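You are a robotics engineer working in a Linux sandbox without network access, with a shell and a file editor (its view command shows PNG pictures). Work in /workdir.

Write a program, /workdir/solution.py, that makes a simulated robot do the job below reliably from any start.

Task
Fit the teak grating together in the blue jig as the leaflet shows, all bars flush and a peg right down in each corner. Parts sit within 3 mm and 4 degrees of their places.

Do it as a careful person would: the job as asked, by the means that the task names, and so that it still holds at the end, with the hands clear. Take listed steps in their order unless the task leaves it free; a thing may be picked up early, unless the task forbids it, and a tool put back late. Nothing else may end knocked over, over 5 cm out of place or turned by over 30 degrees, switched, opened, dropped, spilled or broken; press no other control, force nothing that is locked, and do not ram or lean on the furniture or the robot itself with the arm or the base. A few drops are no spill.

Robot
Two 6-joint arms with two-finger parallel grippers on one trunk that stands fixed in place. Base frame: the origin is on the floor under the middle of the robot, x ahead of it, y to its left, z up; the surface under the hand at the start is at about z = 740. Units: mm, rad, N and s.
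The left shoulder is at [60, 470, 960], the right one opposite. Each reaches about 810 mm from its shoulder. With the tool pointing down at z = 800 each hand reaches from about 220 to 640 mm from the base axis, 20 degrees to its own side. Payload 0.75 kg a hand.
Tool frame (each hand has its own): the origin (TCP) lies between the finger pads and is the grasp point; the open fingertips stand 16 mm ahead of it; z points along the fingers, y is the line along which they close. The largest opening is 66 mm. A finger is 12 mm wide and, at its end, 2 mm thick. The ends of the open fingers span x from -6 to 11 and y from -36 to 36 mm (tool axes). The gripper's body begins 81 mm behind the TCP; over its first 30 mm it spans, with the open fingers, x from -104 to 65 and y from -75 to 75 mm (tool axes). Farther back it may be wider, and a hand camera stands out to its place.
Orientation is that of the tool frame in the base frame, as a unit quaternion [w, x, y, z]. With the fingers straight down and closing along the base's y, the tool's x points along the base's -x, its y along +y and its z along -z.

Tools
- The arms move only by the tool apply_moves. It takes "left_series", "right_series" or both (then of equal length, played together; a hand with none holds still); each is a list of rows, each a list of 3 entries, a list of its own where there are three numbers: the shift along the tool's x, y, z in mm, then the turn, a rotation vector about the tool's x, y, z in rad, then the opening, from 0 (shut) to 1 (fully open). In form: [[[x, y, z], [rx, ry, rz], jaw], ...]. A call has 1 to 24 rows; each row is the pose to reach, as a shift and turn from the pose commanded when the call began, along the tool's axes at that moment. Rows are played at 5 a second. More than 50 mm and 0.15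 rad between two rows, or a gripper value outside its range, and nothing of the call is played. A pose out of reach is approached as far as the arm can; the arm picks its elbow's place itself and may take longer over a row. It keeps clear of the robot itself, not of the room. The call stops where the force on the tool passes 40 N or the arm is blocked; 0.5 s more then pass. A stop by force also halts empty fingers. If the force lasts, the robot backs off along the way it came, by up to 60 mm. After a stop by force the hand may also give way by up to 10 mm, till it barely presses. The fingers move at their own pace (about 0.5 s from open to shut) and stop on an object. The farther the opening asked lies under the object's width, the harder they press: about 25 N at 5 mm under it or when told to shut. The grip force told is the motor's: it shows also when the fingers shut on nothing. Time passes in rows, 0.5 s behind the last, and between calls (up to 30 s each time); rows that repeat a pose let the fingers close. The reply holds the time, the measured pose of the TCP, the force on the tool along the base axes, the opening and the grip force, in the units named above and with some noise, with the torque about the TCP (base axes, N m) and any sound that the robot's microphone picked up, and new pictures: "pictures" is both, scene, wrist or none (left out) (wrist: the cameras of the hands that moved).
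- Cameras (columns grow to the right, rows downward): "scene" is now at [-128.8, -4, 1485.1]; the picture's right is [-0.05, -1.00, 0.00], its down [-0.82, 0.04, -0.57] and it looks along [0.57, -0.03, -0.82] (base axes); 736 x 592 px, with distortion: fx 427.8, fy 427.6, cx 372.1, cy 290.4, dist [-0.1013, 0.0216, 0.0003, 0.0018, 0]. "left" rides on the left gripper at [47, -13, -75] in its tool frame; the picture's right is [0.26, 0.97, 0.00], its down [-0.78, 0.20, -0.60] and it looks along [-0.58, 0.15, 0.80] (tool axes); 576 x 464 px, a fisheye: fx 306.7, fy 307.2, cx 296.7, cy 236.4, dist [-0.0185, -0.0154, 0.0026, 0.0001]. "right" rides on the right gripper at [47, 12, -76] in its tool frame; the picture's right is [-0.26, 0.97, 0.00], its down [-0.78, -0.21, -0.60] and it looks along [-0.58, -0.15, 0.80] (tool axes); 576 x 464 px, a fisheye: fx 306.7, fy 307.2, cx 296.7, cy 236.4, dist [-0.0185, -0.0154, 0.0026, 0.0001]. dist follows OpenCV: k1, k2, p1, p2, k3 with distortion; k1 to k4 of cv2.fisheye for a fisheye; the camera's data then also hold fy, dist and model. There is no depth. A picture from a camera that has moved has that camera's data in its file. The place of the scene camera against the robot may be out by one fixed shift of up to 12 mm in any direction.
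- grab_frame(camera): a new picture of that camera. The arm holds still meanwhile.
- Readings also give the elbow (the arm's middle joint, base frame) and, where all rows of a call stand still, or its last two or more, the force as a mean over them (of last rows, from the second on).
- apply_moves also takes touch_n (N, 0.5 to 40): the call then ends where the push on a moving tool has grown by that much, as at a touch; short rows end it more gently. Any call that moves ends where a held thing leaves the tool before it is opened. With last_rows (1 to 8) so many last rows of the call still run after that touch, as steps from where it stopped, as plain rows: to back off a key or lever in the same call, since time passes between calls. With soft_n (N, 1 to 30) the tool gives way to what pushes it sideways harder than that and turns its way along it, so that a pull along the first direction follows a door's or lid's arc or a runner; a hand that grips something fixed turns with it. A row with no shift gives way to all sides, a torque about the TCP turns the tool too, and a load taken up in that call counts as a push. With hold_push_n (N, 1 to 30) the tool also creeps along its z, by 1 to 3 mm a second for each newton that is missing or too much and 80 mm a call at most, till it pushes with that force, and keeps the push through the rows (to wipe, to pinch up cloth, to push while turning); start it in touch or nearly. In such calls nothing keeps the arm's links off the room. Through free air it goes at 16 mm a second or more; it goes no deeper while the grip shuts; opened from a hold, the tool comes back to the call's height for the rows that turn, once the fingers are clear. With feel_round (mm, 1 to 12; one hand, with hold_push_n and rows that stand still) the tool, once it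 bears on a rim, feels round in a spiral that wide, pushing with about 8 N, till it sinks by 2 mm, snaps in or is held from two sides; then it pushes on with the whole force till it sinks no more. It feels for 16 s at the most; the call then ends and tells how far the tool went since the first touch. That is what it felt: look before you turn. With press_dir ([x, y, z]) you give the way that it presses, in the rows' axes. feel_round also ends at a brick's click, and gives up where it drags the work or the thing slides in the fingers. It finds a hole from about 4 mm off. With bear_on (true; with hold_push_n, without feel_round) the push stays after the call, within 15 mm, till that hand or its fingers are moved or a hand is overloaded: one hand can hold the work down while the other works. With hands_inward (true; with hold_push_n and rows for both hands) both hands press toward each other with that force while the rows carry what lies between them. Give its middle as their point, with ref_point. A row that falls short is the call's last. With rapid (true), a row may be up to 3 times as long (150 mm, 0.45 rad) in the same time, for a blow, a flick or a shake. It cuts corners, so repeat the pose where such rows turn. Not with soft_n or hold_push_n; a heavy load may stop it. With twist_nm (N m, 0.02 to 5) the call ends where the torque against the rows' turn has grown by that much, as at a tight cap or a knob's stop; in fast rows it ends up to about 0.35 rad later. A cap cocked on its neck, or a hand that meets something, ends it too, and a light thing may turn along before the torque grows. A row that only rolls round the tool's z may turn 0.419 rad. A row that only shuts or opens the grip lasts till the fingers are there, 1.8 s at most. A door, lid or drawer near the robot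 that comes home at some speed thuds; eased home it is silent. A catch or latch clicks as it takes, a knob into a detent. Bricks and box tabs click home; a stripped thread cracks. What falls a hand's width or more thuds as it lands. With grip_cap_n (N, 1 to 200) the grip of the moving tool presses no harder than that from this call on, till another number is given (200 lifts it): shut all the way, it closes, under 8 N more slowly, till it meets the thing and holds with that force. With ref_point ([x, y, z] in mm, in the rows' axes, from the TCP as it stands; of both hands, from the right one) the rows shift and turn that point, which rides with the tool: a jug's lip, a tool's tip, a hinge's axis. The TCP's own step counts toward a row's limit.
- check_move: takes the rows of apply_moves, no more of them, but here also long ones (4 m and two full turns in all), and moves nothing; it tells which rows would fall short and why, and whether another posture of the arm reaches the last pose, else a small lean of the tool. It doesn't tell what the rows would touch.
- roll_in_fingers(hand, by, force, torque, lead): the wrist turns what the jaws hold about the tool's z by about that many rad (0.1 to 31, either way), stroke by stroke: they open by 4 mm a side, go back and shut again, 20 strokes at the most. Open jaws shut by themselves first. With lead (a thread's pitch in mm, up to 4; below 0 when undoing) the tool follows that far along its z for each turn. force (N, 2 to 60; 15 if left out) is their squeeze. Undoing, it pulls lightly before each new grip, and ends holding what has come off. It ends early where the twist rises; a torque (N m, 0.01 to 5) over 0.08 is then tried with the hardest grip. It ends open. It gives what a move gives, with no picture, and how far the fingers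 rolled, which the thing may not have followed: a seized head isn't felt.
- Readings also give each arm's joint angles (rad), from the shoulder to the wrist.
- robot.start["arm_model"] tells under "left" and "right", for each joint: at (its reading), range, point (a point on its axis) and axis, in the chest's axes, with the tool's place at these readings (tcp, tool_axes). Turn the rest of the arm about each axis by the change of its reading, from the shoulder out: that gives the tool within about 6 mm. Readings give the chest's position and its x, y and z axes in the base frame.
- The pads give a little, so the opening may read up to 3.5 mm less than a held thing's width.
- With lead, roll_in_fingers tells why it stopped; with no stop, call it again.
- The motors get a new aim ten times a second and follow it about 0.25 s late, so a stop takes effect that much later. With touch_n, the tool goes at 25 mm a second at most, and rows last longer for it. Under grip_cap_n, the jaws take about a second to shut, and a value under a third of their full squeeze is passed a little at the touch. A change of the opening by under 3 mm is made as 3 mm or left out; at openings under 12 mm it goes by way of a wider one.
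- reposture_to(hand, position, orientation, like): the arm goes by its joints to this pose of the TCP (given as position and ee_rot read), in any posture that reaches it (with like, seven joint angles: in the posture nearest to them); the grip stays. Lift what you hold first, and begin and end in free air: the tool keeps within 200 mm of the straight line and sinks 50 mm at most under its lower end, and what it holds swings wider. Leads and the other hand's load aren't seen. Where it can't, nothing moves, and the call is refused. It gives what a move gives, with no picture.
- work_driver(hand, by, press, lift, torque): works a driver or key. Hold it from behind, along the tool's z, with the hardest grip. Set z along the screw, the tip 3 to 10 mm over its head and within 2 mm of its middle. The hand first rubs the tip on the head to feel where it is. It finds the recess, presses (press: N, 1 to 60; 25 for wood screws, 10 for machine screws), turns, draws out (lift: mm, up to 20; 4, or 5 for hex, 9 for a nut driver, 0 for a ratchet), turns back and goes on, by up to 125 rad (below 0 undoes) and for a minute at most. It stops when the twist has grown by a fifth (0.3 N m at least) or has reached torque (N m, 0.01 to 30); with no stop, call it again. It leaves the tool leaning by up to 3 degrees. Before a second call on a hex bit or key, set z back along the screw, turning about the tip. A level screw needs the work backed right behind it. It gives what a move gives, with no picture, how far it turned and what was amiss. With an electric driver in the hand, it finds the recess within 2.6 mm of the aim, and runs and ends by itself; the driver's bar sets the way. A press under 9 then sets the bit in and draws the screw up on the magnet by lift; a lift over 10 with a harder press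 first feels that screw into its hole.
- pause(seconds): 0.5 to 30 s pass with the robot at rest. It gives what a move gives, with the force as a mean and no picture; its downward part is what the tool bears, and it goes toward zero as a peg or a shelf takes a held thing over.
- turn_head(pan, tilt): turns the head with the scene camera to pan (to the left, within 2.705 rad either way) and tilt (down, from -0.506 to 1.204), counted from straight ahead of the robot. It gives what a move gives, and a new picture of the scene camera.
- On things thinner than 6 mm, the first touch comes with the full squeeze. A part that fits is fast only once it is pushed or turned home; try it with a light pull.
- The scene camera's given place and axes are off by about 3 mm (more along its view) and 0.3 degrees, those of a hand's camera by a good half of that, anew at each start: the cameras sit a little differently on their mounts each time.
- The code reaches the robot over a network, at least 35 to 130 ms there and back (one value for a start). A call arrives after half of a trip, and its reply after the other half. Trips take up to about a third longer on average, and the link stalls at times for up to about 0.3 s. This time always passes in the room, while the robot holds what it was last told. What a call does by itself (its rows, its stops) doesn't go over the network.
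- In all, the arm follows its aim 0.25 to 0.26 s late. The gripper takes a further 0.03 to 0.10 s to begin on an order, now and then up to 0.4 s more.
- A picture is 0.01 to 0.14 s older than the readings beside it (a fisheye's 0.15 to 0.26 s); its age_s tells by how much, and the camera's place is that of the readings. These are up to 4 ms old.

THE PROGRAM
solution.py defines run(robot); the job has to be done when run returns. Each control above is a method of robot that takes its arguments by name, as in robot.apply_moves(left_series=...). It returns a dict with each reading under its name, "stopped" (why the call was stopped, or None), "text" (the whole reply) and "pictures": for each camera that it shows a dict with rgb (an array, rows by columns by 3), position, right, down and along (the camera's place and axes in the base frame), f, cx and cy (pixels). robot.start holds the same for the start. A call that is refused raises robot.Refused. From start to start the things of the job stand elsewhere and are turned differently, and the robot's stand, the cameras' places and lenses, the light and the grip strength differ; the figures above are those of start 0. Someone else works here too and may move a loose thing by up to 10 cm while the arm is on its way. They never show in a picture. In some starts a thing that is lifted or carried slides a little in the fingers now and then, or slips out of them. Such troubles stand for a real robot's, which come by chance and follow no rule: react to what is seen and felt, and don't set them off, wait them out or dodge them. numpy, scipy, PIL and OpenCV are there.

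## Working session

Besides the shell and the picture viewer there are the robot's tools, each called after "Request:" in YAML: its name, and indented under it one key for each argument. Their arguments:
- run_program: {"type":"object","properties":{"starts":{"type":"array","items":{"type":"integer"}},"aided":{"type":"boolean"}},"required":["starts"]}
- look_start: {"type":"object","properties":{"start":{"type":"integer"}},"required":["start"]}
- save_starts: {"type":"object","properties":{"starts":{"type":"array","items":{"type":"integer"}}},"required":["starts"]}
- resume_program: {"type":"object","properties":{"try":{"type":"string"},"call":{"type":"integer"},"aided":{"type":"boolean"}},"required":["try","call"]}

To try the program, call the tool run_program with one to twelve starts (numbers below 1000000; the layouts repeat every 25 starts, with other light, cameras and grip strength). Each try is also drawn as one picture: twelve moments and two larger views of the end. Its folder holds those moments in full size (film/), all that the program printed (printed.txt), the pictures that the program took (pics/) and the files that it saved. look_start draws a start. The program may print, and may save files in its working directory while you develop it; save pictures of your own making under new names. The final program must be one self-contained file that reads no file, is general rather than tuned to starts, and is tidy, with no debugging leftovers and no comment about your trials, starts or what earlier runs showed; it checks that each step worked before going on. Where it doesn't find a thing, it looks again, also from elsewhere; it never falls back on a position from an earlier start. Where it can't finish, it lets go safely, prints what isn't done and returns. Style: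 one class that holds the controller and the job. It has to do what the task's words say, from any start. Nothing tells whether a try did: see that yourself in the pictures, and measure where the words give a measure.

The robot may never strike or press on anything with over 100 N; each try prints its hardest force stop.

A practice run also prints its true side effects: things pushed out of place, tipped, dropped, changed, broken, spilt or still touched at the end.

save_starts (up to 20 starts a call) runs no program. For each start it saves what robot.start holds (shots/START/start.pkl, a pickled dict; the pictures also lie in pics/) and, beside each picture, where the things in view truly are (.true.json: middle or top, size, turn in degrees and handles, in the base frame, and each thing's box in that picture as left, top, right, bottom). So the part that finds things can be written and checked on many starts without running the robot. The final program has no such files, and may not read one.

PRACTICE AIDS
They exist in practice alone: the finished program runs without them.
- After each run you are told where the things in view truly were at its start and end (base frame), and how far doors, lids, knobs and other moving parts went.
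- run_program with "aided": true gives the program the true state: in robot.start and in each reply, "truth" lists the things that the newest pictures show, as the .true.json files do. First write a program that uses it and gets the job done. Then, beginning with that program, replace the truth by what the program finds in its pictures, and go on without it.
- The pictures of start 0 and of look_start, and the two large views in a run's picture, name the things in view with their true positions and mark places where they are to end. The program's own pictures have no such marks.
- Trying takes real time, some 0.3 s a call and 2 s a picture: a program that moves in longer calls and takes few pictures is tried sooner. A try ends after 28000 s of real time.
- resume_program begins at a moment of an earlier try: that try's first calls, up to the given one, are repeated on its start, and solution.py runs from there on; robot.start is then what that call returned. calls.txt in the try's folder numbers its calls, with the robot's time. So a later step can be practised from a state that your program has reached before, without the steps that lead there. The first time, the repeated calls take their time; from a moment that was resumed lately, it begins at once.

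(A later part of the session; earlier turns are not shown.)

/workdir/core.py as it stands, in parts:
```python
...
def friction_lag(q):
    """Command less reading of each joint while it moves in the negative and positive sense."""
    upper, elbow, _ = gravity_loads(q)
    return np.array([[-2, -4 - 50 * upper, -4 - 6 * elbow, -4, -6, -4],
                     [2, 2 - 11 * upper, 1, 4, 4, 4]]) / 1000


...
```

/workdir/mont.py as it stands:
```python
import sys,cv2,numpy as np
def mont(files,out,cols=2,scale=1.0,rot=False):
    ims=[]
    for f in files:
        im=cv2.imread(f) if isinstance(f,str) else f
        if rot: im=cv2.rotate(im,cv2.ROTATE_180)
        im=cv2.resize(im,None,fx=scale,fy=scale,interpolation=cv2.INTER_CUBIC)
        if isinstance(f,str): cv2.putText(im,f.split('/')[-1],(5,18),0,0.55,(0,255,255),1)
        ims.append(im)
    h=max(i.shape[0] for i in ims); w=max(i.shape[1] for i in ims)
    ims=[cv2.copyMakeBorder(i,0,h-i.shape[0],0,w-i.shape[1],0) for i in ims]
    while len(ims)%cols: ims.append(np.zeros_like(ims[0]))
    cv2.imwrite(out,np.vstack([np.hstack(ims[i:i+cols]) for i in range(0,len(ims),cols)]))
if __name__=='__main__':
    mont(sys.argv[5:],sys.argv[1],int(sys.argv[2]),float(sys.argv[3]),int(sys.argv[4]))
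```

```bash
cd /workdir && cut -c1-220 runs/014_start2/log.txt | head -120
```

```text
TAKE long frame rail [593.8 349.3 750. ] left final cost 9.2 at [-100.     2.2    5.6] pitch 0.8 w 31.2 lean -0.0 call 19
    l001 t74 cam [-0.8  0.6  0.   0.2  0.3  0. ] jig 0/0 part 189/194  
    l002 t76 cam [-0.3  0.1  0.8  0.1  0.1  0. ] jig 0/0 part 270/287  
    aim 1.5 True [3.5 0.8] h 7.7
    l003 t82 cam [-0.2 -0.  -0.3 -0.   0.1  0. ] jig 0/0 part 210/226 [-0.6 -0.1 -0.2 -0.2  0.6  0.1] 
  took True opening 30.4
    l004 t87 cam [ 0.1 -0.9 -0.4  0.   0.  -0.1] jig 31/39 part 233/244 [0.1 0.1 0.  0.1 0.1 0. ] 
    aim 1.5 True [2.8 0.6] h 7.7
    aim 0.8 True [0.3] h 2.7
    l005 t92 cam [ 0.1 -1.4  1.9 -0.1 -0.1 -0.1] jig 24/24 part 129/130 [ 0.7 -0.1 -0.7  0.1 -1.   0.1] 
    aim 0.8 True [2.4 2.  2.1 1.2 0.9 0.5] h 3.9
    l006 t99 cam [-0.2 -0.   0.4  0.1  0.   0. ] jig 22/22 part 127/130 [-0.   0.  -0.  -0.  -0.1  0. ] 
   engaged [-0.6 -0.3  7.1  0.9 -0.3  7.7] F [-4.3, 2.0, 6.2] lag [ 0.1  0.3 -6.1 -1.6  0.9 -7.7]
    l007 t102 cam [-0.2 -0.1  0.3  0.1  0.  -0. ] jig 32/32 part 128/128 [-0.   0.1 -0.2 -0.5 -0.1 -0. ] 
   down [ 0.9 -0.5  7.4  4.5 -0.5  8.7] F [-21.5, 13.0, 13.8] lag [ -2.5  15.2 -26.8  -5.   -7.6   0.9]
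    l008 t103 cam [-0.4 -0.3 -0.5 -0.   0.1 -0. ] jig 26/33 part 129/130 [-0.1  0.   0.   0.  -0.2 -0.1] 
    aim 1.5 True [1.6 1.4] h 6.1
    aim 0.8 False [1.  1.2 0.9 1.7 0.9 1.  0.8] h 8.8
    l009 t115 cam [ 0.6 -0.2  0.9  0.  -0.1 -0.1] jig 13/14 part 132/134 [0.  0.1 0.  0.1 0.2 0. ] 
    aim 0.8 True [0.2] h 4.4
    l010 t118 cam [ 0.5 -0.7  1.9 -0.  -0.1 -0.2] jig 18/18 part 128/130 [ 0.  -0.1 -0.  -0.1  0.   0. ] 
   engaged [ 0.1 -0.7  6.8 -2.4 -0.7  5.2] F [1.2, -2.4, 6.1] lag [ -0.6   0.8 -11.1   7.5   6.2  -2.8]
    l011 t120 cam [-0.3  0.6  0.3  0.2  0.   0.1] jig 33/34 part 137/137 [-0.3  0.2  0.1 -0.2  0.4  0.2] 
   down [ 0.7 -1.   7.  -0.3 -1.   3.6] F [-29.2, 20.6, 17.3] lag [ -2.3  14.  -21.2  -3.2  -8.3  18.3]
    l012 t123 cam [-0.  -0.2  0.3 -0.2  0.   0.2] jig 117/149 part 231/245 [-0.2 -0.2  0.3  0.2  1.5  0.2] 
    aim 1.5 False [] h 19.6
    aim 0.8 False [4.2 3.3] h 3.0
    l013 t136 cam [ 0.1 -0.  -0.2  0.   0.   0. ] jig 23/29 part 132/134 [ 0.7 -0.1 -0.9  0.  -0.7  0.1] 
    aim 0.8 False [3.  1.6] h 18.1
    l014 t148 cam [-0.2 -0.1  0.1  0.1  0.   0. ] jig 5/14 part 200/216 [-0.7  0.   0.8 -0.   0.7 -0.1] 
   engaged [-0.4 -0.6 20.8 -2.8 -0.5 17.5] F [3.3, -2.3, 1.0] lag [ -1.7  25.8 -16.   -1.8  -7.7  17. ]
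    l015 t151 cam [-0.1  0.  -0.1  0.   0.   0. ] jig 33/35 part 126/126 [ 0.6  0.1 -1.1 -0.3 -0.8  0.1] 
   down [ 0.3 -3.5  7.1  2.4 -3.5  8.7] F [-21.6, 13.8, 14.3] lag [ -4.7  50.  -38.5  10.2 -17.8   4.5]
    l016 t153 cam [ 0.2 -0.1  0.5  0.  -0.  -0. ] jig 14/33 part 233/246 [-0.7  0.   0.9 -0.2  0.9 -0.1] 
    aim 1.5 False [] h 6.2
    aim 0.8 True [2.7 2.  0.7] h 4.6
    l017 t163 cam [-0.3 -0.1 -0.5  0.   0.1 -0. ] jig 25/30 part 129/130 [ 0.6 -0.  -0.8  0.1 -0.8  0.2] 
    aim 0.8 False [2.8 1.  0.9 2.4] h 2.0
    l018 t174 cam [ 0.4  0.3 -0.1  0.   0.1  0.1] jig 28/33 part 121/130 [ 0. -0. -0.  0.  0.  0.] 
    aim 0.8 False [3.2 0.9 3.1 1.1] h 9.5
    l019 t184 cam [-0.3 -0.2 -0.3  0.1 -0.  -0.2] jig 20/21 part 135/138 [-0.   0.1  0.1  0.1 -0.   0. ] 
   engaged [-1.6  0.2  9.7 -5.5  0.2  7.4] F [7.5, -5.7, -1.2] lag [  0.4  13.5 -24.2   3.6  -2.1   9.8]
    l020 t187 cam [ 0.5 -0.1  0.2 -0.  -0.   0.1] jig 34/37 part 200/211 [-0.7  0.   0.6  0.1  0.6 -0.1] 
   down [ 0.3 -0.3  0.7  0.5 -0.3 -0.2] F [-14.3, 12.4, 7.7] lag [ -2.8  40.9 -31.2   2.1  -7.8  22.7]
    l021 t192 cam [-0.2  0.   0.3  0.1  0.   0.1] jig 44/52 part 146/158  
   left [-2.1 -0.5  2.6 -0.3 -0.5  0.4] F [0.2, 0.7, -5.4] lag [ -3.5 -27.6  -8.   -7.3 -20.2  22.2]
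TAKE long frame rail [561.4 292.1 750. ] left final cost 1.3 at [-49.    0.    0.5] pitch 0.25 w 30.0 lean -0.0 call 116
    l022 t196 cam [-1.1  0.1 -0.   0.2  0.1 -0. ] jig 166/166 part 313/368  
    l023 t198 cam [ 0.  -0.   0.5  0.   0.   0.1] jig 100/100 part 388/396  
    aim 1.5 False [] h 18.4
    l024 t210 cam [-0.4  0.6  0.2  0.3  0.1 -0. ] jig 165/165 part 388/401 [-0.1  0.   0.   0.5 -0.   0.7] 
  took True opening 29.2
    l025 t215 cam [ 0.9  0.4  0.4  0.  -0.1  0.1] jig 261/275 part 356/366 [ 0.4 -0.  -0.3  0.  -0.  -0. ] 
    aim 1.5 False [] h 14.3
    aim 0.8 False [2.4 3.7 2.6] h 6.7
    l026 t228 cam [ 0.1 -0.7  0.5 -0.1  0.  -0.1] jig 283/295 part 358/387 [-0.2 -0.  -0.1 -0.1  0.1 -0. ] 
    aim 0.8 True [3.  1.6 3.5 1.5 1.3 0.7] h 5.5
    l027 t237 cam [-0.2 -0.5  0.3 -0.1 -0.1  0. ] jig 259/266 part 330/365 [-0.1  0.   0.1 -0.  -0.2 -0.1] 
    aim 0.8 False [1.4 2.1 2.  2.6 2.2 3.6] h 3.2
    l028 t247 cam [ 0.3 -0.1  0.3  0.   0.   0.1] jig 256/265 part 280/292 [0.1 0.  0.  0.  0.  0. ] 
   engaged [-0.3  5.8 11.6 -1.   5.9  5.1] F [-6.3, 6.7, -0.8] lag [ -2.6   9.3  -8.8  15.8 -16.1  -3.1]
    l029 t249 cam [-0.1  0.3  0.4  0.1  0.  -0.1] jig 273/290 part 363/392 [ 0.3 -0.1 -0.4 -0.1  0.3 -0.1] 
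   down [-0.8 -0.7 -0.4 -1.1 -0.7 -0.6] F [2.7, -1.4, 10.0] lag [ -2.7  36.6 -14.4  23.5 -17.9  -9.1]
    l030 t255 cam [-0.   0.1 -1.6 -0.1  0.   0. ] jig 390/408 part 265/321  
   left [-0.8  0.1  0.6 -0.5  0.1 -0.9] F [-0.5, 0.9, -5.0] lag [ -4.4 -26.   -2.6  19.2 -24.6  -2.1]
TAKE long bearer [592.  480.8 750. ] left final cost 7.3 at [-100.     1.3    4.2] pitch 0.45 w 31.2 lean 0.0 call 164
    l031 t265 cam [ 1.1  0.5  2.   0.1 -0.2  0. ] jig 390/408 part 220/249  
    l032 t267 cam [ 0.5  0.3  1.   0.1 -0.1  0. ] jig 390/408 part 228/274  
    aim 1.5 False [] h 18.1
    l033 t279 cam [ 0. -0.  0. -0. -0. -0.] jig 390/408 part 191/230 [-0.8  0.1 -1.1 -0.1  0.8  0.4] 
  took True opening 30.4
    l034 t285 cam [ 0.7 -0.4  0.  -0.  -0.1  0.1] jig 147/147 part 165/176 [ 0.2 -0.  -0.2  0.  -0.6 -0. ] 
    aim 1.5 False [] h 13.9
    aim 0.8 False [] h 16.5
    l035 t298 cam [-0.  -1.3  0.6  0.  -0.2 -0.2] jig 104/110 part 106/123 [-0.2 -0.   1.1 -0.1 -0.2  0. ] 
    aim 0.8 False [3.5 1.3 2.1] h 9.9
    l036 t308 cam [ 0.  -0.   0.2  0.2 -0.2 -0.1] jig 73/77 part 19/37 [-0.  -0.  -0.4  0.1 -0.2 -0.3] 
   engaged [-0.7  1.3 15.8 -0.9  1.3 13.8] F [2.3, -0.3, -0.3] lag [ -0.1  18.9 -14.    4.5 -10.4   6.7]
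    l037 t310 cam [ 0.5 -0.   0.1  0.2 -0.1 -0. ] jig 55/62 part 46/83 [ 0.3  0.  -1.2 -0.2  0.8  0.4] 
   down [ 1.8  0.3 -0.9  1.   0.3 -1.8] F [-8.5, 7.5, 4.3] lag [ -4.9  32.  -16.2  12.4 -14.6   7.6]
    l038 t315 cam [-1.   0.4 -1.3 -0.1  0.1  0.1] jig 139/152 part 220/240  
   left [-0.1 -0.  -0.6 -0.5 -0.  -0.8] F [2.0, -1.3, -5.5] lag [ -3.9 -33.2   7.   11.6 -27.9   4.3]
TAKE long bearer [537.4 212.2 750. ] left final cost 4.2 at [-99.    0.    0.5] pitch 0.25 w 18.0 lean -0.0 call 205
    l039 t319 cam [-1.7  1.6 -0.6  0.1  0.   0. ] jig 301/307 part 315/356  
    l040 t321 cam [-0.3  0.5  0.6 -0.1  0.1  0.1] jig 112/117 part 336/348  
    aim 1.5 False [] h 20.2
    l041 t333 cam [-0.6  0.2  0.7  0.   0.  -0.1] jig 122/139 part 264/278 [ 1.1 -0.   0.6 -0.2 -0.3  0.5] 
  took True opening 16.8
    l042 t338 cam [ 1.2 -1.   0.8  0.  -0.1 -0. ] jig 294/331 part 233/251 [ 0.1 -0.  -0.1  0.1  0.1 -0.1] 
    aim 1.5 False [] h 13.6
    aim 0.8 True [0.8] h 6.4
    l043 t346 cam [0.4 0.2 0.1 0.1 0.  0.1] jig 313/345 part 232/247 [-0.  -0.  -0.5 -0.   0.1 -0. ] 
   engaged [-1.1  2.7 14.  -2.3  2.7  9.9] F [-0.4, 0.2, -0.4] lag [ -0.6  11.6  -2.8   7.4 -20.1  -2.7]
    l044 t349 cam [ 0.2 -0.4  0.2 -0.1  0.  -0. ] jig 289/323 part 200/222 [-0.6  0.1  0.4  0.1  0.1 -0.2] 
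   down [ 0.  -1.  -0.5 -0.8 -1.  -0.6] F [-1.3, 3.2, 6.2] lag [ -0.7  31.7  -2.4  24.7 -26.6  -4.7]
    l045 t354 cam [-0.6  0.4 -1.   0.   0.1 -0.2] jig 356/388 part 244/319  
   left [-0.3  0.4  2.6 -0.7  0.5 -0.5] F [-0.7, 0.3, -4.9] lag [ -4.8 -28.7  -1.3  17.1 -19.2  -3.3]
TAKE short frame rail [ 611.8 -356.4  750. ] right STAGE cost 6.8 at [-49.    0.    0.5] pitch 0.25 w 30.0 lean 0.0 call 233
    l046 t367 cam [-0.6 -0.8 -0.3 -0.1  0.1  0. ] jig 356/388 part 298/298  
    l047 t368 cam [ 0.2  0.2  0.4  0.1 -0.  -0. ] jig 356/388 part 390/390  
    aim 1.5 True [4.2 1.4] h 7.2
    l048 t374 cam [ 0.4 -0.1  0.5 -0.1 -0.1 -0. ] jig 356/388 part 457/502 [-0.1 -0.1 -0.2 -0.2 -0.  -0.6] 
  took True opening 29.2
    l049 t379 cam [1.2 0.1 1.1 0.1 0.  0.1] jig 66/82 part 382/471 [ 0.   0.3 -0.9 -0.   0.5  0.2] 
    aim 1.5 False [] h 4.1
    aim 0.8 True [1.9 1.9 1.3 0.6] h 5.8
    l050 t387 cam [ 1.2 -0.   0.5  0.2 -0.  -0.1] jig 65/70 part 269/345 [-0.1 -0.2  0.6  0.  -0.4 -0.1] 
    aim 0.8 True [1.5 1.1 0.6] h 6.5
    l051 t392 cam [0.6 0.3 0.5 0.1 0.2 0.1] jig 66/70 part 271/283 [ 0.  0. -0.  0.  0.  0.] 
   engaged [ 0.4  1.  -0.2  0.8  1.   0.3] F [-8.9, -9.3, 7.8] lag [-0.3  3.4 -7.9 -0.1  3.9 -0.6]
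    l052 t394 cam [-0.5 -0.2  0.5  0.   0.1  0. ] jig 71/80 part 360/471 [-0.   0.1 -0.4 -0.1  0.6  0.1] 
   down [-0.2  0.9  0.9  0.5  0.9  0.4] F [12.0, 9.8, 12.4] lag [ -0.   -5.1   7.9  -5.  -10.9  -6.7]
    l053 t400 cam [ 0.6 -0.2 -0.9 -0.2 -0.  -0.1] jig 189/202 part 254/318  
   left [-0.6  0.6  2.5  0.6  0.5  0.3] F [-0.5, -0.6, -5.8] lag [  0.2 -46.7 -27.3  -2.5  10.4   4.1]
TAKE short frame rail [493.8  35.6 783.4] left final cost 1.7 at [-49.8   0.    0.5] pitch 0.05 w 30.0 lean -0.01 call 261
    l054 t413 cam [ 0.5 -0.5  0.6 -0.1 -0.2  0. ] jig 420/450 part 201/244  
    l055 t415 cam [0.1 0.2 0.5 0.  0.1 0. ] jig 426/447 part 278/331  
    aim 1.5 False [] h 14.7
    l056 t426 cam [ 0.2 -0.4 -0.2 -0.   0.1 -0.1] jig 345/374 part 237/268 [ 0.2 -0.   0.7  0.4  0.8 -0.1] 
  took True opening 29.2
```

View /workdir/runs/014_start2/film.png

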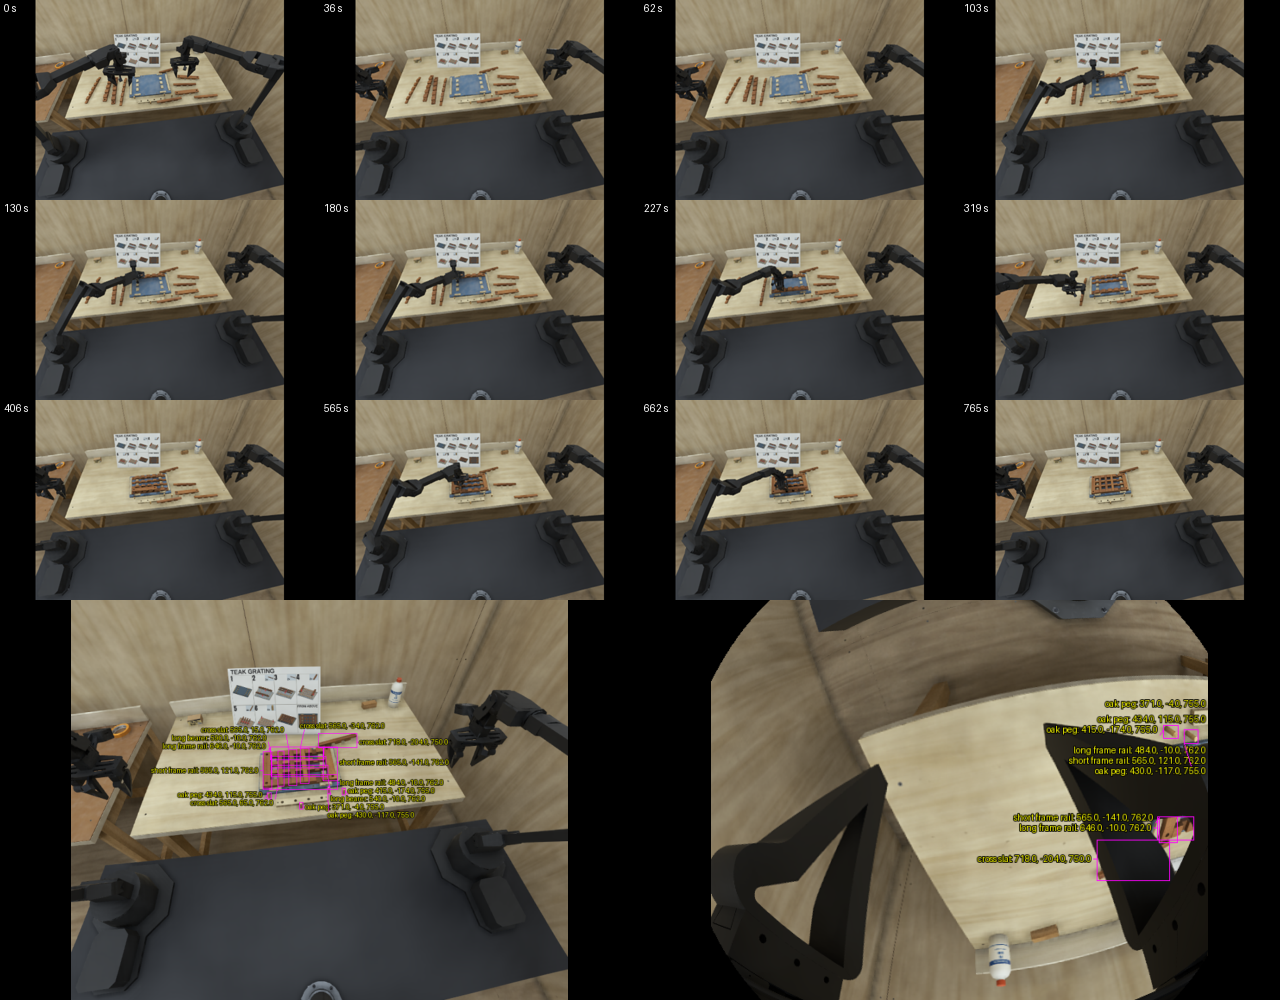

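```bash
cd /workdir && cat > t13.py <<'E'
from core import *
import pickle,sys
np.set_printoptions(linewidth=220,suppress=True,precision=0,formatter={'float':lambda x:f'{x:4.0f}'})
M=pickle.load(open(sys.argv[1]+'/moves.pkl','rb'))
a,b=int(sys.argv[2]),int(sys.argv[3])
for i,(n,q0,qp,qt,c,q,L,ph,held) in list(enumerate(M))[a:b]:
    print(i,n[0],ph[:1] or '-',int(held),L,'want',(qt-q0)*1000 if L==1 else (qt-qp)*1000,'err',(q-qt)*1000,'lag',(c-q)*1000,'model',friction_lag(q)[:,1]*1000)
E
python t13.py runs/014_start2 60 125
```

```text
60 l a 1 1 want [  -1    0   -6    7    6   -5] err [  -0  -13   -1   -2   -4   -1] lag [  -5  -16  -39    4    1   12] model [ -50   -8]
61 l a 1 1 want [   0   17    1    2    4    1] err [   1    1    5    2   10  -11] lag [  -2   34  -10    1  -10   10] model [ -50   -8]
62 l a 1 1 want [  -1   -1   -5   -2  -10   11] err [   0  -20  -28    8   13  -13] lag [  -6  -29  -11  -11  -18   30] model [ -50   -8]
63 l a 1 1 want [  -0   20   28   -8  -13   13] err [   1    8   -2    2    5  -11] lag [  -1   27   -4   -9  -14   32] model [ -50   -8]
64 l a 1 1 want [  -1   -8    2   -2   -5   11] err [   2  -22    7   -1    2   -4] lag [  -1  -22  -12   -7  -14   28] model [ -50   -8]
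65 l - 1 2 want [  -0   27   -7  -25  -16   37] err [   5  -19    3  -18    5   22] lag [  -5   50  -38   10  -18    5] model [ -50   -8]
66 l - 1 2 want [  -6  -17   -1   46   14  -53] err [   3  -15    4    8   12  -11] lag [  -8  -25   -7   -6  -17   22] model [ -50   -8]
67 l a 1 1 want [   0   10   24  -56  -38   63] err [  -0   12   -7   20    5  -26] lag [  -0   24   -2  -24  -21   48] model [ -50   -8]
68 l a 1 1 want [   0  -12    7  -20   -5   26] err [   3  -14    7   -3   -3    2] lag [  -3  -22  -12   -5  -15   24] model [ -50   -8]
69 l a 1 1 want [  -3   14   -7    3    3   -2] err [  -2    8  -16    5    3   -8] lag [  -5   24  -21   -7  -11   23] model [ -50   -8]
70 l a 1 1 want [   2   10   11  -16  -10   22] err [   1    0   10   -5   -8    7] lag [  -1   27  -19   -2   -9   18] model [ -50   -8]
71 l a 1 1 want [  -1   -0  -10    5    8   -7] err [  -0   -5  -10   -1   -5   -0] lag [   1  -24  -24   -3   -5   20] model [ -50   -8]
72 l a 1 1 want [   0    5   10    1    5    0] err [   1    3   -9    5    5  -28] lag [  -1   24   -4   -8  -13   27] model [ -50   -8]
73 l a 1 1 want [  -1    0    9   -5   -5   28] err [   0   -1   -8   20    9  -28] lag [   0  -28   -0  -24  -22   50] model [ -50   -8]
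74 l a 1 1 want [  -0    0    8  -20   -9   28] err [   1   -1   -8   12   10  -18] lag [  -0  -28    3  -20  -26   44] model [ -50   -8]
75 l a 1 1 want [  -4    0  -18   25    6  -19] err [  -1   -6   -4    1    2   -3] lag [  -5  -23  -25   -7  -12   22] model [ -50   -8]
76 l a 1 1 want [   1   13    4   -1   -2    3] err [  -0    1   10  -11   -8   11] lag [  -0   25  -11   -1  -13   18] model [ -50   -8]
77 l a 1 1 want [   0   -1  -10   11    8  -11] err [   2   -8    3   -5   -1    5] lag [  -2  -20  -30   -1  -10   16] model [ -50   -8]
78 l a 1 1 want [  -2    8   -3    5    1   -5] err [   1    0   -7   -1    2   -4] lag [  -7   25  -22   -3  -12   22] model [ -50   -8]
79 l a 1 1 want [  -1    0    7    1   -2    4] err [   2    1   -8    2    7   -2] lag [  -1  -30    3   -5  -24   28] model [ -50   -8]
80 l a 1 1 want [  -2    0    8   -2   -7    2] err [  -2   -9   16   -3  -10    0] lag [  -4  -20  -17   -5  -11   27] model [ -50   -8]
81 l a 1 1 want [   2    0  -16    3   10   -0] err [  -0   -4   -2   -0   -0  -26] lag [  -0  -25  -23   -4  -11   26] model [ -50   -8]
82 l a 1 1 want [   0   12    2    0    0   26] err [   0   -2    8    0    9    7] lag [  -0   27  -13   -0  -10   20] model [ -50   -8]
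83 l a 1 1 want [   1    0   -5   -4  -11   -3] err [  -0   -4  -12    6    5   -9] lag [  -1  -25  -12  -13  -21   29] model [ -50   -8]
84 l a 1 1 want [   0    5   12   -6   -5    9] err [   1    0    1  -14   -5   10] lag [  -1   26  -10    4  -14   14] model [ -50   -8]
85 l a 1 1 want [  -1    0   -1   14    5  -10] err [  -1   -2  -10    1    1   -5] lag [  -4  -27  -10   -5  -12   30] model [ -50   -8]
86 l a 1 1 want [   1    1   10   -1   -1    5] err [  -1   -0    8    0    5   -0] lag [  -0   26  -17    1   -5   19] model [ -50   -8]
87 l a 1 1 want [   1    0   -8   -0   -5    0] err [  -1   -1    4    7    1  -22] lag [   0  -28  -20   -6  -17   21] model [ -50   -8]
88 l a 1 1 want [   1    0   -4   -7   -1   22] err [  -1   -6    2   -1    4   -8] lag [  -0  -23  -21   -5   -4   27] model [ -50   -8]
89 l a 1 1 want [   1    8   -2    1   -4    8] err [   0    0    4    2    3   -5] lag [  -1   26  -23   -3  -19   28] model [ -50   -8]
90 l a 1 1 want [  -0    0   -4   -2   -3    5] err [   2   -4   -2   -0   -6    4] lag [  -2  -25  -19   -5  -12   22] model [ -50   -8]
91 l - 1 2 want [  -0   22  -19   -5   -1   14] err [   4  -15   11   -7    8    1] lag [  -3   41  -31    2   -8   23] model [ -50   -8]
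92 l - 1 1 want [   0    0    0    0    0    0] err [   0   -3    2    6    5  -10] lag [  -0  -26   -6   -6   -6   10] model [ -50   -8]
93 l - 0 2 want [  -0  -20    6   13   10  -17] err [   2  -13   -7    8    4    1] lag [  -2  -20   -6  -13  -15   26] model [ -50   -8]
94 l - 0 3 want [  -0  -17   -1   15   13  -19] err [   4   -1  -16   -1    7    4] lag [  -4  -28   -8   -7  -20   22] model [ -50   -8]
95 l - 0 9 want [ -32  -46   74   58   25  -74] err [   3  -28  -14   -0   35  -12] lag [  -5   -8   15    4  -31    8] model [ -36   -5]
96 l - 0 4 want [   3   27    0   -6  -25   16] err [   4  -36   -9  -14   35    1] lag [  -2   31    5   10  -41    3] model [ -37   -5]
97 l a 0 1 want [  -3   42   11    7  -58    8] err [   2  -37   -2   -9   26   -1] lag [  -6   35    7   13  -36    4] model [ -37   -5]
98 l a 0 1 want [  -2   37    2    9  -26    1] err [   0  -35    0   -2   24   -6] lag [  -5   37    6   10  -38    5] model [ -37   -5]
99 l a 0 1 want [  -0   35   -0    2  -24    6] err [   1  -30    1   -2   11    2] lag [  -1   37   -4   11  -29    2] model [ -37   -5]
100 l a 0 1 want [  -1   30   -1    2  -11   -2] err [  -0  -24    0    8    2   -8] lag [   1   35   -8    3  -24    8] model [ -37   -5]
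101 l - 0 2 want [   0   29   -1   -6  -10    7] err [   0  -21   -0   -6    9   -4] lag [  -0   36   -3    6  -32    7] model [ -37   -5]
102 l - 0 1 want [  -0   23    0    5  -12    5] err [   2  -18   -1   -7    2    8] lag [  -1   37   -2   14  -29   -3] model [ -37   -5]
103 l - 0 1 want [  -2   18    1    7   -2   -8] err [   1  -13    5   -8   -5    8] lag [  -5   36    1   18  -23   -4] model [ -37   -5]
104 l - 0 1 want [  -1   13   -5    8    5   -8] err [   1   -9    1   -1   27    8] lag [  -0   36   -9   15  -27   -8] model [ -37   -5]
105 l - 1 3 want [  -0  -28   -5    7   32   -9] err [   4  -20   -4    6   19   -2] lag [  -3  -13   -5    9  -23   -2] model [ -36   -5]
106 l - 1 19 want [  15   38  -61    9   34  -66] err [   4  -28   -4  -13   31   -1] lag [  -2   21   -4   17  -27   -3] model [ -47   -7]
107 l a 1 1 want [  -2   46   15   17  -66   -8] err [   2  -22   -8   -9   23   -1] lag [  -4   19    9   17  -29   -3] model [ -47   -7]
108 l a 1 1 want [  -2   22    8    9  -23    1] err [   2  -22    1   -9   15    3] lag [  -5   23    3   21  -25   -4] model [ -47   -7]
109 l a 1 1 want [  -2   22   -1    9  -15   -3] err [   1  -15   -3   -6   12    0] lag [  -5   19   -4   22  -26   -4] model [ -47   -7]
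110 l a 1 1 want [  -1   28    6    8  -28   -4] err [   2  -12    6   -4    8    5] lag [  -6   21   -2   23  -26   -9] model [ -47   -7]
111 l a 1 1 want [  -2   12   -6    4   -8   -5] err [   0   -8    4   -0    6   -1] lag [  -6   20  -10   21  -28   -5] model [ -47   -7]
112 l a 1 1 want [  -0    8   -4    0   -6    1] err [   2   -6    1  -18    2    3] lag [  -2   22   -9   18  -27   -4] model [ -47   -7]
113 l a 1 1 want [  -2    0   -1   18   -2   -3] err [   2   -2    3   -7   -4    5] lag [  -8  -25  -11   28  -22  -10] model [ -47   -7]
114 l a 1 1 want [  -2    8   -3    7    4   -5] err [  -0   -9    7    6    6   -0] lag [  -6   28  -17   18   -6   -8] model [ -47   -7]
115 l a 1 1 want [   0    9   -7   -6   -6    0] err [   2   -1    4  -24   -4    7] lag [  -2   24  -17   20  -20   -7] model [ -47   -7]
116 l a 1 1 want [  -2    0   -4   24    4   -7] err [  -0   -3   -2    1   15    2] lag [  -6  -24  -13   21  -18  -10] model [ -47   -7]
117 l a 1 1 want [   0    0    2   -1  -15   -2] err [  -0   -1   -1  -15    7   -5] lag [  -0  -26    2   16  -29   -4] model [ -47   -7]
118 l a 1 1 want [  -2    0    7   18  -10    3] err [  -0   -0    0   -3   -3    4] lag [  -6  -27    1   25  -23   -0] model [ -47   -7]
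119 l a 1 1 want [   0    0   -0    3    3   -4] err [   1   -2    1    1   15    5] lag [  -1  -25   -5   22  -22  -11] model [ -47   -7]
120 l a 1 1 want [  -1    0   -1   -1  -15   -5] err [   0   -2  -13  -19    4    1] lag [  -6  -25   -1   20  -28  -10] model [ -47   -7]
121 l a 1 1 want [  -0    8   13   19   -4   -1] err [   3    3   -4   -6    2   -2] lag [  -2   21    6   28  -28   -8] model [ -47   -7]
122 l a 1 1 want [  -3    0    4    6   -2    2] err [   1   -0   -1   -0    0    9] lag [  -7  -27    5   26  -27   -8] model [ -47   -7]
123 l a 1 1 want [  -1    0    1    0   -0   -9] err [   2   -2    2  -18   21    4] lag [  -1  -25    3   18  -22  -13] model [ -47   -7]
124 l a 1 1 want [  -2   -1   -2   18  -21   -4] err [  -1    1   -2    6    1   -3] lag [  -6  -27   -8   20  -28   -8] model [ -47   -7]
```

```bash
cd /workdir && python t13.py runs/014_start2 8 48 | cut -c1-150; python - <<'E'
import pickle,numpy as np
np.set_printoptions(precision=2,suppress=True,linewidth=200)
M=pickle.load(open('/workdir/runs/014_start2/moves.pkl','rb'))
for i in (14,15,16,17,20,22,25,30,40): print(i,M[i][4])
E
```

```text
8 r - 0 16 want [  54   77 -110   -0   29    6] err [  -1   -0    6   -3   -0    2] lag [   3   -6  -15    3    4    2] model [ -42   -6]
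9 r - 0 15 want [  -6   -4    9   20    1   51] err [  -1    5    4    3   -5   -3] lag [  -1  -45   -3    1    3    7] model [ -40   -6]
10 r - 0 8 want [  25   24  -18  -72  -37   48] err [   0    2    5   -2   -7   -0] lag [   2   -9  -14   -2    1    4] model [ -45   -7]
11 r - 0 19 want [ -19   -3    4   17   26 -108] err [  -2    6    1    3    0   -7] lag [   0  -49    0    1    4    3] model [ -43   -7]
12 r - 0 8 want [  44   -6  -14  -36   87   44] err [   3    9   -3   -5    5    5] lag [  -1  -50   -5    1   -1   -1] model [ -41   -6]
13 r - 0 23 want [ -43  -48   16    1   19   25] err [   4    1    4    3   -1    6] lag [  -6  -16   -3    1    5   -2] model [ -15   -0]
14 l - 0 27 want [  22   46  -53   16   66   47] err [  -1   -4   10    5   -9   -2] lag [   3   -2  -18   -1   13    6] model [ -39   -6]
15 l - 0 3 want [   4   25   -8   -3  -12   16] err [  -2   -2    4    2   -9   -2] lag [   4   -2  -15   -6    3    7] model [ -39   -6]
16 l a 0 1 want [   0    0   -3   -5  -10   15] err [  -0    1    0    1   -4   -1] lag [   0  -24  -13   -6    2    7] model [ -40   -6]
17 l - 0 2 want [   0   19   -3   -2   -3    5] err [   0   -1    2   -1   -2    4] lag [  -0   -2  -16   -5    2    3] model [ -40   -6]
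18 l - 1 3 want [  -0  -29    4    3   19  -16] err [   1   15   -3    3    5    1] lag [  -0  -54    4   -2    3   -5] model [ -39   -6]
19 l - 1 18 want [   8   30  -48   41  -39  -91] err [   0    2    2    8    2   -4] lag [   2  -10  -11   -4   -8    0] model [ -50   -8]
20 l a 1 1 want [  -0   21   -5  -34  -18   40] err [   0   -1    5    5   -5   -9] lag [   0   -8  -15   -9   -1   13] model [ -50   -8]
21 l a 1 1 want [  -0    0   -5   -5    5    9] err [   0   -0   -7    7    9  -10] lag [  -0  -29   -6  -14   -5   18] model [ -50   -8]
22 l a 1 1 want [  -0   18    2  -17  -17   23] err [  -1    3    5   -5   -3    3] lag [   1  -12   -4   -5   -1    9] model [ -50   -8]
23 l a 1 1 want [   1   -3   -5    5    3   -3] err [  -1    4   -3    5    1   -7] lag [  -0  -54   -6   -5   -1    5] model [ -50   -8]
24 l a 1 1 want [  -5    0  -20   35   15  -32] err [   2    1   10   -6   -6    6] lag [  -4  -30  -18    4    6   -5] model [ -50   -8]
25 l a 1 1 want [  -2    0  -10    6    6   -6] err [  -0   -1   12   -4  -10    3] lag [  -3  -28  -24    5   13   -4] model [ -50   -8]
26 l a 1 1 want [   0    0  -12    4   10   -3] err [   0    1    4    2    0   -4] lag [  -0  -30  -20    1    6    1] model [ -50   -8]
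27 l a 1 1 want [  -0    0   -4   -2   -0    4] err [   0    0  -11    1    6   -1] lag [   0  -29   -7   -9   -6   11] model [ -50   -8]
28 l a 1 1 want [  -0    6   11   -1   -6    1] err [  -0    2   -6    1    3   -8] lag [   0  -12    5   -9   -6    7] model [ -50   -8]
29 l a 1 1 want [   0    0    6   -1   -3    8] err [   1    2   -5   -0    3   -1] lag [  -1  -31    7   -8   -7   12] model [ -50   -8]
30 l - 1 1 want [  -1   27  -10  -12  -15   11] err [  -0  -26   13   -4    2   11] lag [  -2   15  -27   -5   -8    1] model [ -50   -8]
31 l - 1 2 want [  -2  -18    7   21    6  -29] err [  -0    1   21   -5   -5    9] lag [  -2  -53  -17    8   11   -9] model [ -50   -8]
32 l a 1 1 want [  -0    5  -29    5    2   -7] err [   0   -0    3    5    7   -5] lag [   0   -7  -21    0    1    0] model [ -50   -8]
33 l a 1 1 want [  -0    0   -3   -5   -7    5] err [   0   -3    7   -4  -10    7] lag [  -0  -27  -26   -3    3    0] model [ -50   -8]
34 l a 1 1 want [  -0   19  -11   -6    2    5] err [   0   -1   -2   -1    6   -3] lag [   0   -6  -20   -4   -1    7] model [ -50   -8]
35 l a 1 1 want [  -0    0    2    1   -6    3] err [   0    1    4    5   -1   -3] lag [  -0  -30   -4   -6   -2    8] model [ -50   -8]
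36 l a 1 1 want [  -0    0   -4   -5    1    3] err [   0   -1   -0   -1   -4   -0] lag [   0  -28  -21   -3    3    7] model [ -50   -8]
37 l a 1 1 want [  -0    0    0    1    4    0] err [   0   -1   10   -1    1    2] lag [  -0  -28  -14    4    1   -2] model [ -50   -8]
38 l a 1 1 want [  -0    0  -10    1   -1   -2] err [   0    1    2    2    3   -0] lag [  -0  -30  -23    1   -5   -2] model [ -50   -8]
39 l a 1 1 want [  -0    0   -2   -2   -3    0] err [  -0    0   -1    3   -4   -4] lag [   1  -29  -22   -6   -0    4] model [ -50   -8]
40 l a 1 1 want [   0    0    1   -3    4    4] err [   0   -1    6   -1   -1    2] lag [  -1  -28  -11   -4    2    5] model [ -50   -8]
41 l a 1 1 want [  -0    0   -6    1    1   -2] err [  -0    1  -10    6    1   -8] lag [   0  -30  -12   -4   -3    6] model [ -50   -8]
42 l a 1 1 want [   1   -0   14  -12   -2   17] err [   1    1   12   -2   -8   -0] lag [   1  -30  -14   -2    5    6] model [ -50   -8]
43 l a 1 1 want [  -1   -1  -12    2    8    0] err [   0    1   -0   -3   -0    1] lag [   0  -53  -18    2    2   -1] model [ -50   -8]
44 l - 1 1 want [  -1   28  -14   -9   -8   24] err [   3  -20    3   -0   10  -12] lag [  -2   14  -21   -3   -8   18] model [ -50   -8]
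45 l - 1 2 want [  -2  -20   14    9    1   -5] err [   3  -22   -9    5   15  -23] lag [  -6  -30    3   -5  -16   25] model [ -50   -8]
46 l a 1 1 want [   2   21   34  -76  -38   94] err [   4  -19    8    4   17  -15] lag [  -2   17  -10   -7  -19   25] model [ -50   -8]
47 l a 1 1 want [  -4   19   -8   -4  -17   15] err [   3  -19    7   -2    6  -13] lag [  -7   21  -26   -3  -13   27] model [ -50   -8]
14 [ 0.55  0.74  1.47 -0.6   1.4   2.42]
15 [ 0.56  0.81  1.45 -0.61  1.34  2.47]
16 [ 0.55  0.79  1.45 -0.62  1.32  2.48]
17 [ 0.55  0.84  1.45 -0.62  1.32  2.49]
20 [ 0.69  1.07  0.85 -0.73  0.67  1.3 ]
22 [ 0.69  1.08  0.86 -0.75  0.67  1.32]
25 [ 0.68  1.06  0.83 -0.7   0.69  1.27]
30 [ 0.68  1.12  0.81 -0.72  0.67  1.3 ]
40 [ 0.68  1.07  0.83 -0.69  0.68  1.27]
```

```bash
cd /workdir && sed -n '121,400p' runs/014_start2/log.txt | grep -E "TAKE|engaged|down|left \[|STOP|text" | cut -c1-150; sed -n 70,76p runs/014_start2/calls.txt | cut -c1-250
```

```text
   engaged [-1.9  3.3 12.8 -2.   1.9 12.8] F [2.2, -1.3, -1.7] lag [ -0.9  10.6  -9.   11.4 -16.1   2.9]
   down [ 0.9 -0.1  0.3  0.9  0.  -0.2] F [-13.6, 10.4, 7.3] lag [ -8.1  37.2 -16.4  18.8 -27.9   0.2]
   left [-0.6 -0.1  3.3 -0.6  0.1  0. ] F [-1.2, 0.5, -4.6] lag [ -4.9 -24.2  -5.1  13.5 -18.2  -1.7]
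TAKE short frame rail [ 445.1 -295.1  750. ] right final cost 1.8 at [-49.8   0.    0.5] pitch 0.05 w 30.0 lean -0.0 call 296
   engaged [-0.6 -0.7  7.7 -0.6 -0.8  6.9] F [-0.3, -2.3, 3.2] lag [  1.3   4.1 -14.3   0.9  11.6  -0.2]
   down [ 0.1  0.1 -0.5  0.1  1.4  2.2] F [-4.4, -3.9, 10.7] lag [  0.    2.9  -0.2   1.5 -15.1  -1.3]
   left [-0.3  0.5  1.6 -0.3  0.6  2.5] F [-1.0, -1.5, -7.1] lag [ -1.5 -48.8 -21.6   1.6  11.2  -5.4]
TAKE cross slat [ 388.9 -142.5  750. ] right STAGE cost 7.4 at [-49.8   0.    0.5] pitch 0.05 w 18.0 lean -0.0 call 315
   engaged [0.7 0.8 0.2 0.7 0.8 0.7] F [-13.3, -14.1, 6.9] lag [ 0.1  4.9 -8.1 -0.   3.4 -0. ]
   down [0.6 0.8 0.3 0.4 0.8 0.4] F [7.2, 7.6, 12.1] lag [ -0.6  -2.7  11.2  -2.4 -15.7  -1.1]
   left [ 0.7 -0.   0.8  2.1 -0.   1.4] F [-1.2, -1.6, -6.0] lag [ -0.8 -51.2 -24.1  -2.3  12.5   2. ]
TAKE cross slat [495.2  -4.9 783.1] left final cost 2.7 at [-49.    0.    0.5] pitch 0.25 w 18.0 lean -0.0 call 338
   engaged [ 0.5  3.5 16.   0.5  2.8 17.5] F [-3.1, 3.8, 0.4] lag [ -0.5  15.7  -9.5  10.7 -14.4   4. ]
   down [ 2.1 -0.8  9.2  2.1 -0.8 10.1] F [-7.1, 5.1, 17.4] lag [ -7.1  48.9 -18.1  16.7 -31.5   7.7]
   engaged [-2.5  0.6 11.2 -2.5 -0.5 10.9] F [3.7, -4.1, -1.3] lag [ -4.3   8.3 -12.1   6.3  -3.9  -0.9]
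   down [ 1.3 -0.1  1.6  1.3  0.6 -0.8] F [-14.4, 12.0, 11.0] lag [ -4.9  37.5 -11.2  13.7 -30.4   9.8]
   left [-0.5  0.1 -0.7 -0.5 -0.8 -0.5] F [-0.1, 0.7, -5.0] lag [ -3.5 -37.7  15.8  16.5 -37.9  -4.5]
TAKE cross slat [ 531.2 -300.6  750. ] right STAGE cost 6.6 at [-49.8   0.    0.5] pitch 0.05 w 18.0 lean -0.0 call 389
   engaged [-0.2  0.5 -0.9  0.1  0.5 -0.7] F [-10.0, -9.2, 6.3] lag [-0.2  0.3 -0.9 -1.6 -0.4  0.2]
   down [ 0.2  0.7 -0.5  0.2  0.7  0. ] F [6.8, 7.6, 14.2] lag [  0.4  -1.5   4.9  -6.1 -13.4  -3. ]
   left [1.  0.  0.9 0.8 0.  0.8] F [-1.9, -1.1, -5.0] lag [ -0.7 -48.7 -20.2  -0.2   8.7  -0.4]
TAKE cross slat [494.7 -44.9 782.8] left final cost 1.9 at [-48.3   0.    0.5] pitch 0.45 w 18.0 lean -0.0 call 407
   engaged [-2.5  1.8 12.6 -2.5 -0.3 13.9] F [8.3, -10.7, -1.7] lag [ -5.3  13.9 -19.5   6.1  -6.    5.5]
   down [-3.9  0.1 -0.4 -4.1 -2.1 -9.1] F [-12.1, 11.8, 8.4] lag [-11.2  50.1 -47.7  16.6  -4.7  -2.8]
   left [-0.2 -0.1  0.8 -0.2 -0.2 -0.3] F [1.4, -1.0, -5.5] lag [ -6.2 -21.  -19.9  14.  -16.   -1.1]
TAKE cross slat [ 382.  -432.6  750. ] right final cost 2.3 at [-48.3   0.    0.5] pitch 0.45 w 18.0 lean 0.0 call 458
   engaged [-0.6  0.1  9.1 -0.6 -0.2  8.6] F [0.4, 0.5, 5.0] lag [ 0.3  1.5 -7.   0.1  2.7 -0.5]
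   down [1.2 1.9 0.3 1.2 2.3 1.1] F [-5.5, -4.8, 7.8] lag [ -0.   -3.   -1.2  -2.6 -11.4  -0.2]
   left [-0.2  0.8  1.2 -0.2  1.3 -0.7] F [-1.1, -0.3, -6.0] lag [ -1.8 -57.3  -9.5  -2.5   0.2   0.5]
70 135.7 s apply_moves
71 136.5 s apply_moves
72 138.0 s apply_moves
73 139.4 s apply_moves
74 140.4 s apply_moves
75 141.9 s apply_moves
76 143.2 s apply_moves
```

```bash
cd /workdir && python mont.py m1 3 0.6 0 runs/014_start2/l00{2,6,7}.jpg runs/014_start2/l0{21,29,52}.jpg && ls v | tail -3
```

```text
Traceback (most recent call last):
  File "/workdir/mont.py", line 15, in <module>
    mont(sys.argv[5:],sys.argv[1],int(sys.argv[2]),float(sys.argv[3]),int(sys.argv[4]))
    ~~~~^^^^^^^^^^^^^^^^^^^^^^^^^^^^^^^^^^^^^^^^^^^^^^^^^^^^^^^^^^^^^^^^^^^^^^^^^^^^^^^
  File "/workdir/mont.py", line 13, in mont
    cv2.imwrite(out,np.vstack([np.hstack(ims[i:i+cols]) for i in range(0,len(ims),cols)]))
    ~~~~~~~~~~~^^^^^^^^^^^^^^^^^^^^^^^^^^^^^^^^^^^^^^^^^^^^^^^^^^^^^^^^^^^^^^^^^^^^^^^^^^^
cv2.error: OpenCV(4.12.0) /io/opencv/modules/imgcodecs/src/loadsave.cpp:1051: error: (-2:Unspecified error) could not find a writer for the specified extension in function 'imwrite_'
```

```bash
cd /workdir && python mont.py v/m1.jpg 3 0.6 0 runs/014_start2/l00{2,6,7}.jpg runs/014_start2/l0{21,29,52}.jpg
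```

```text
(no output)
```

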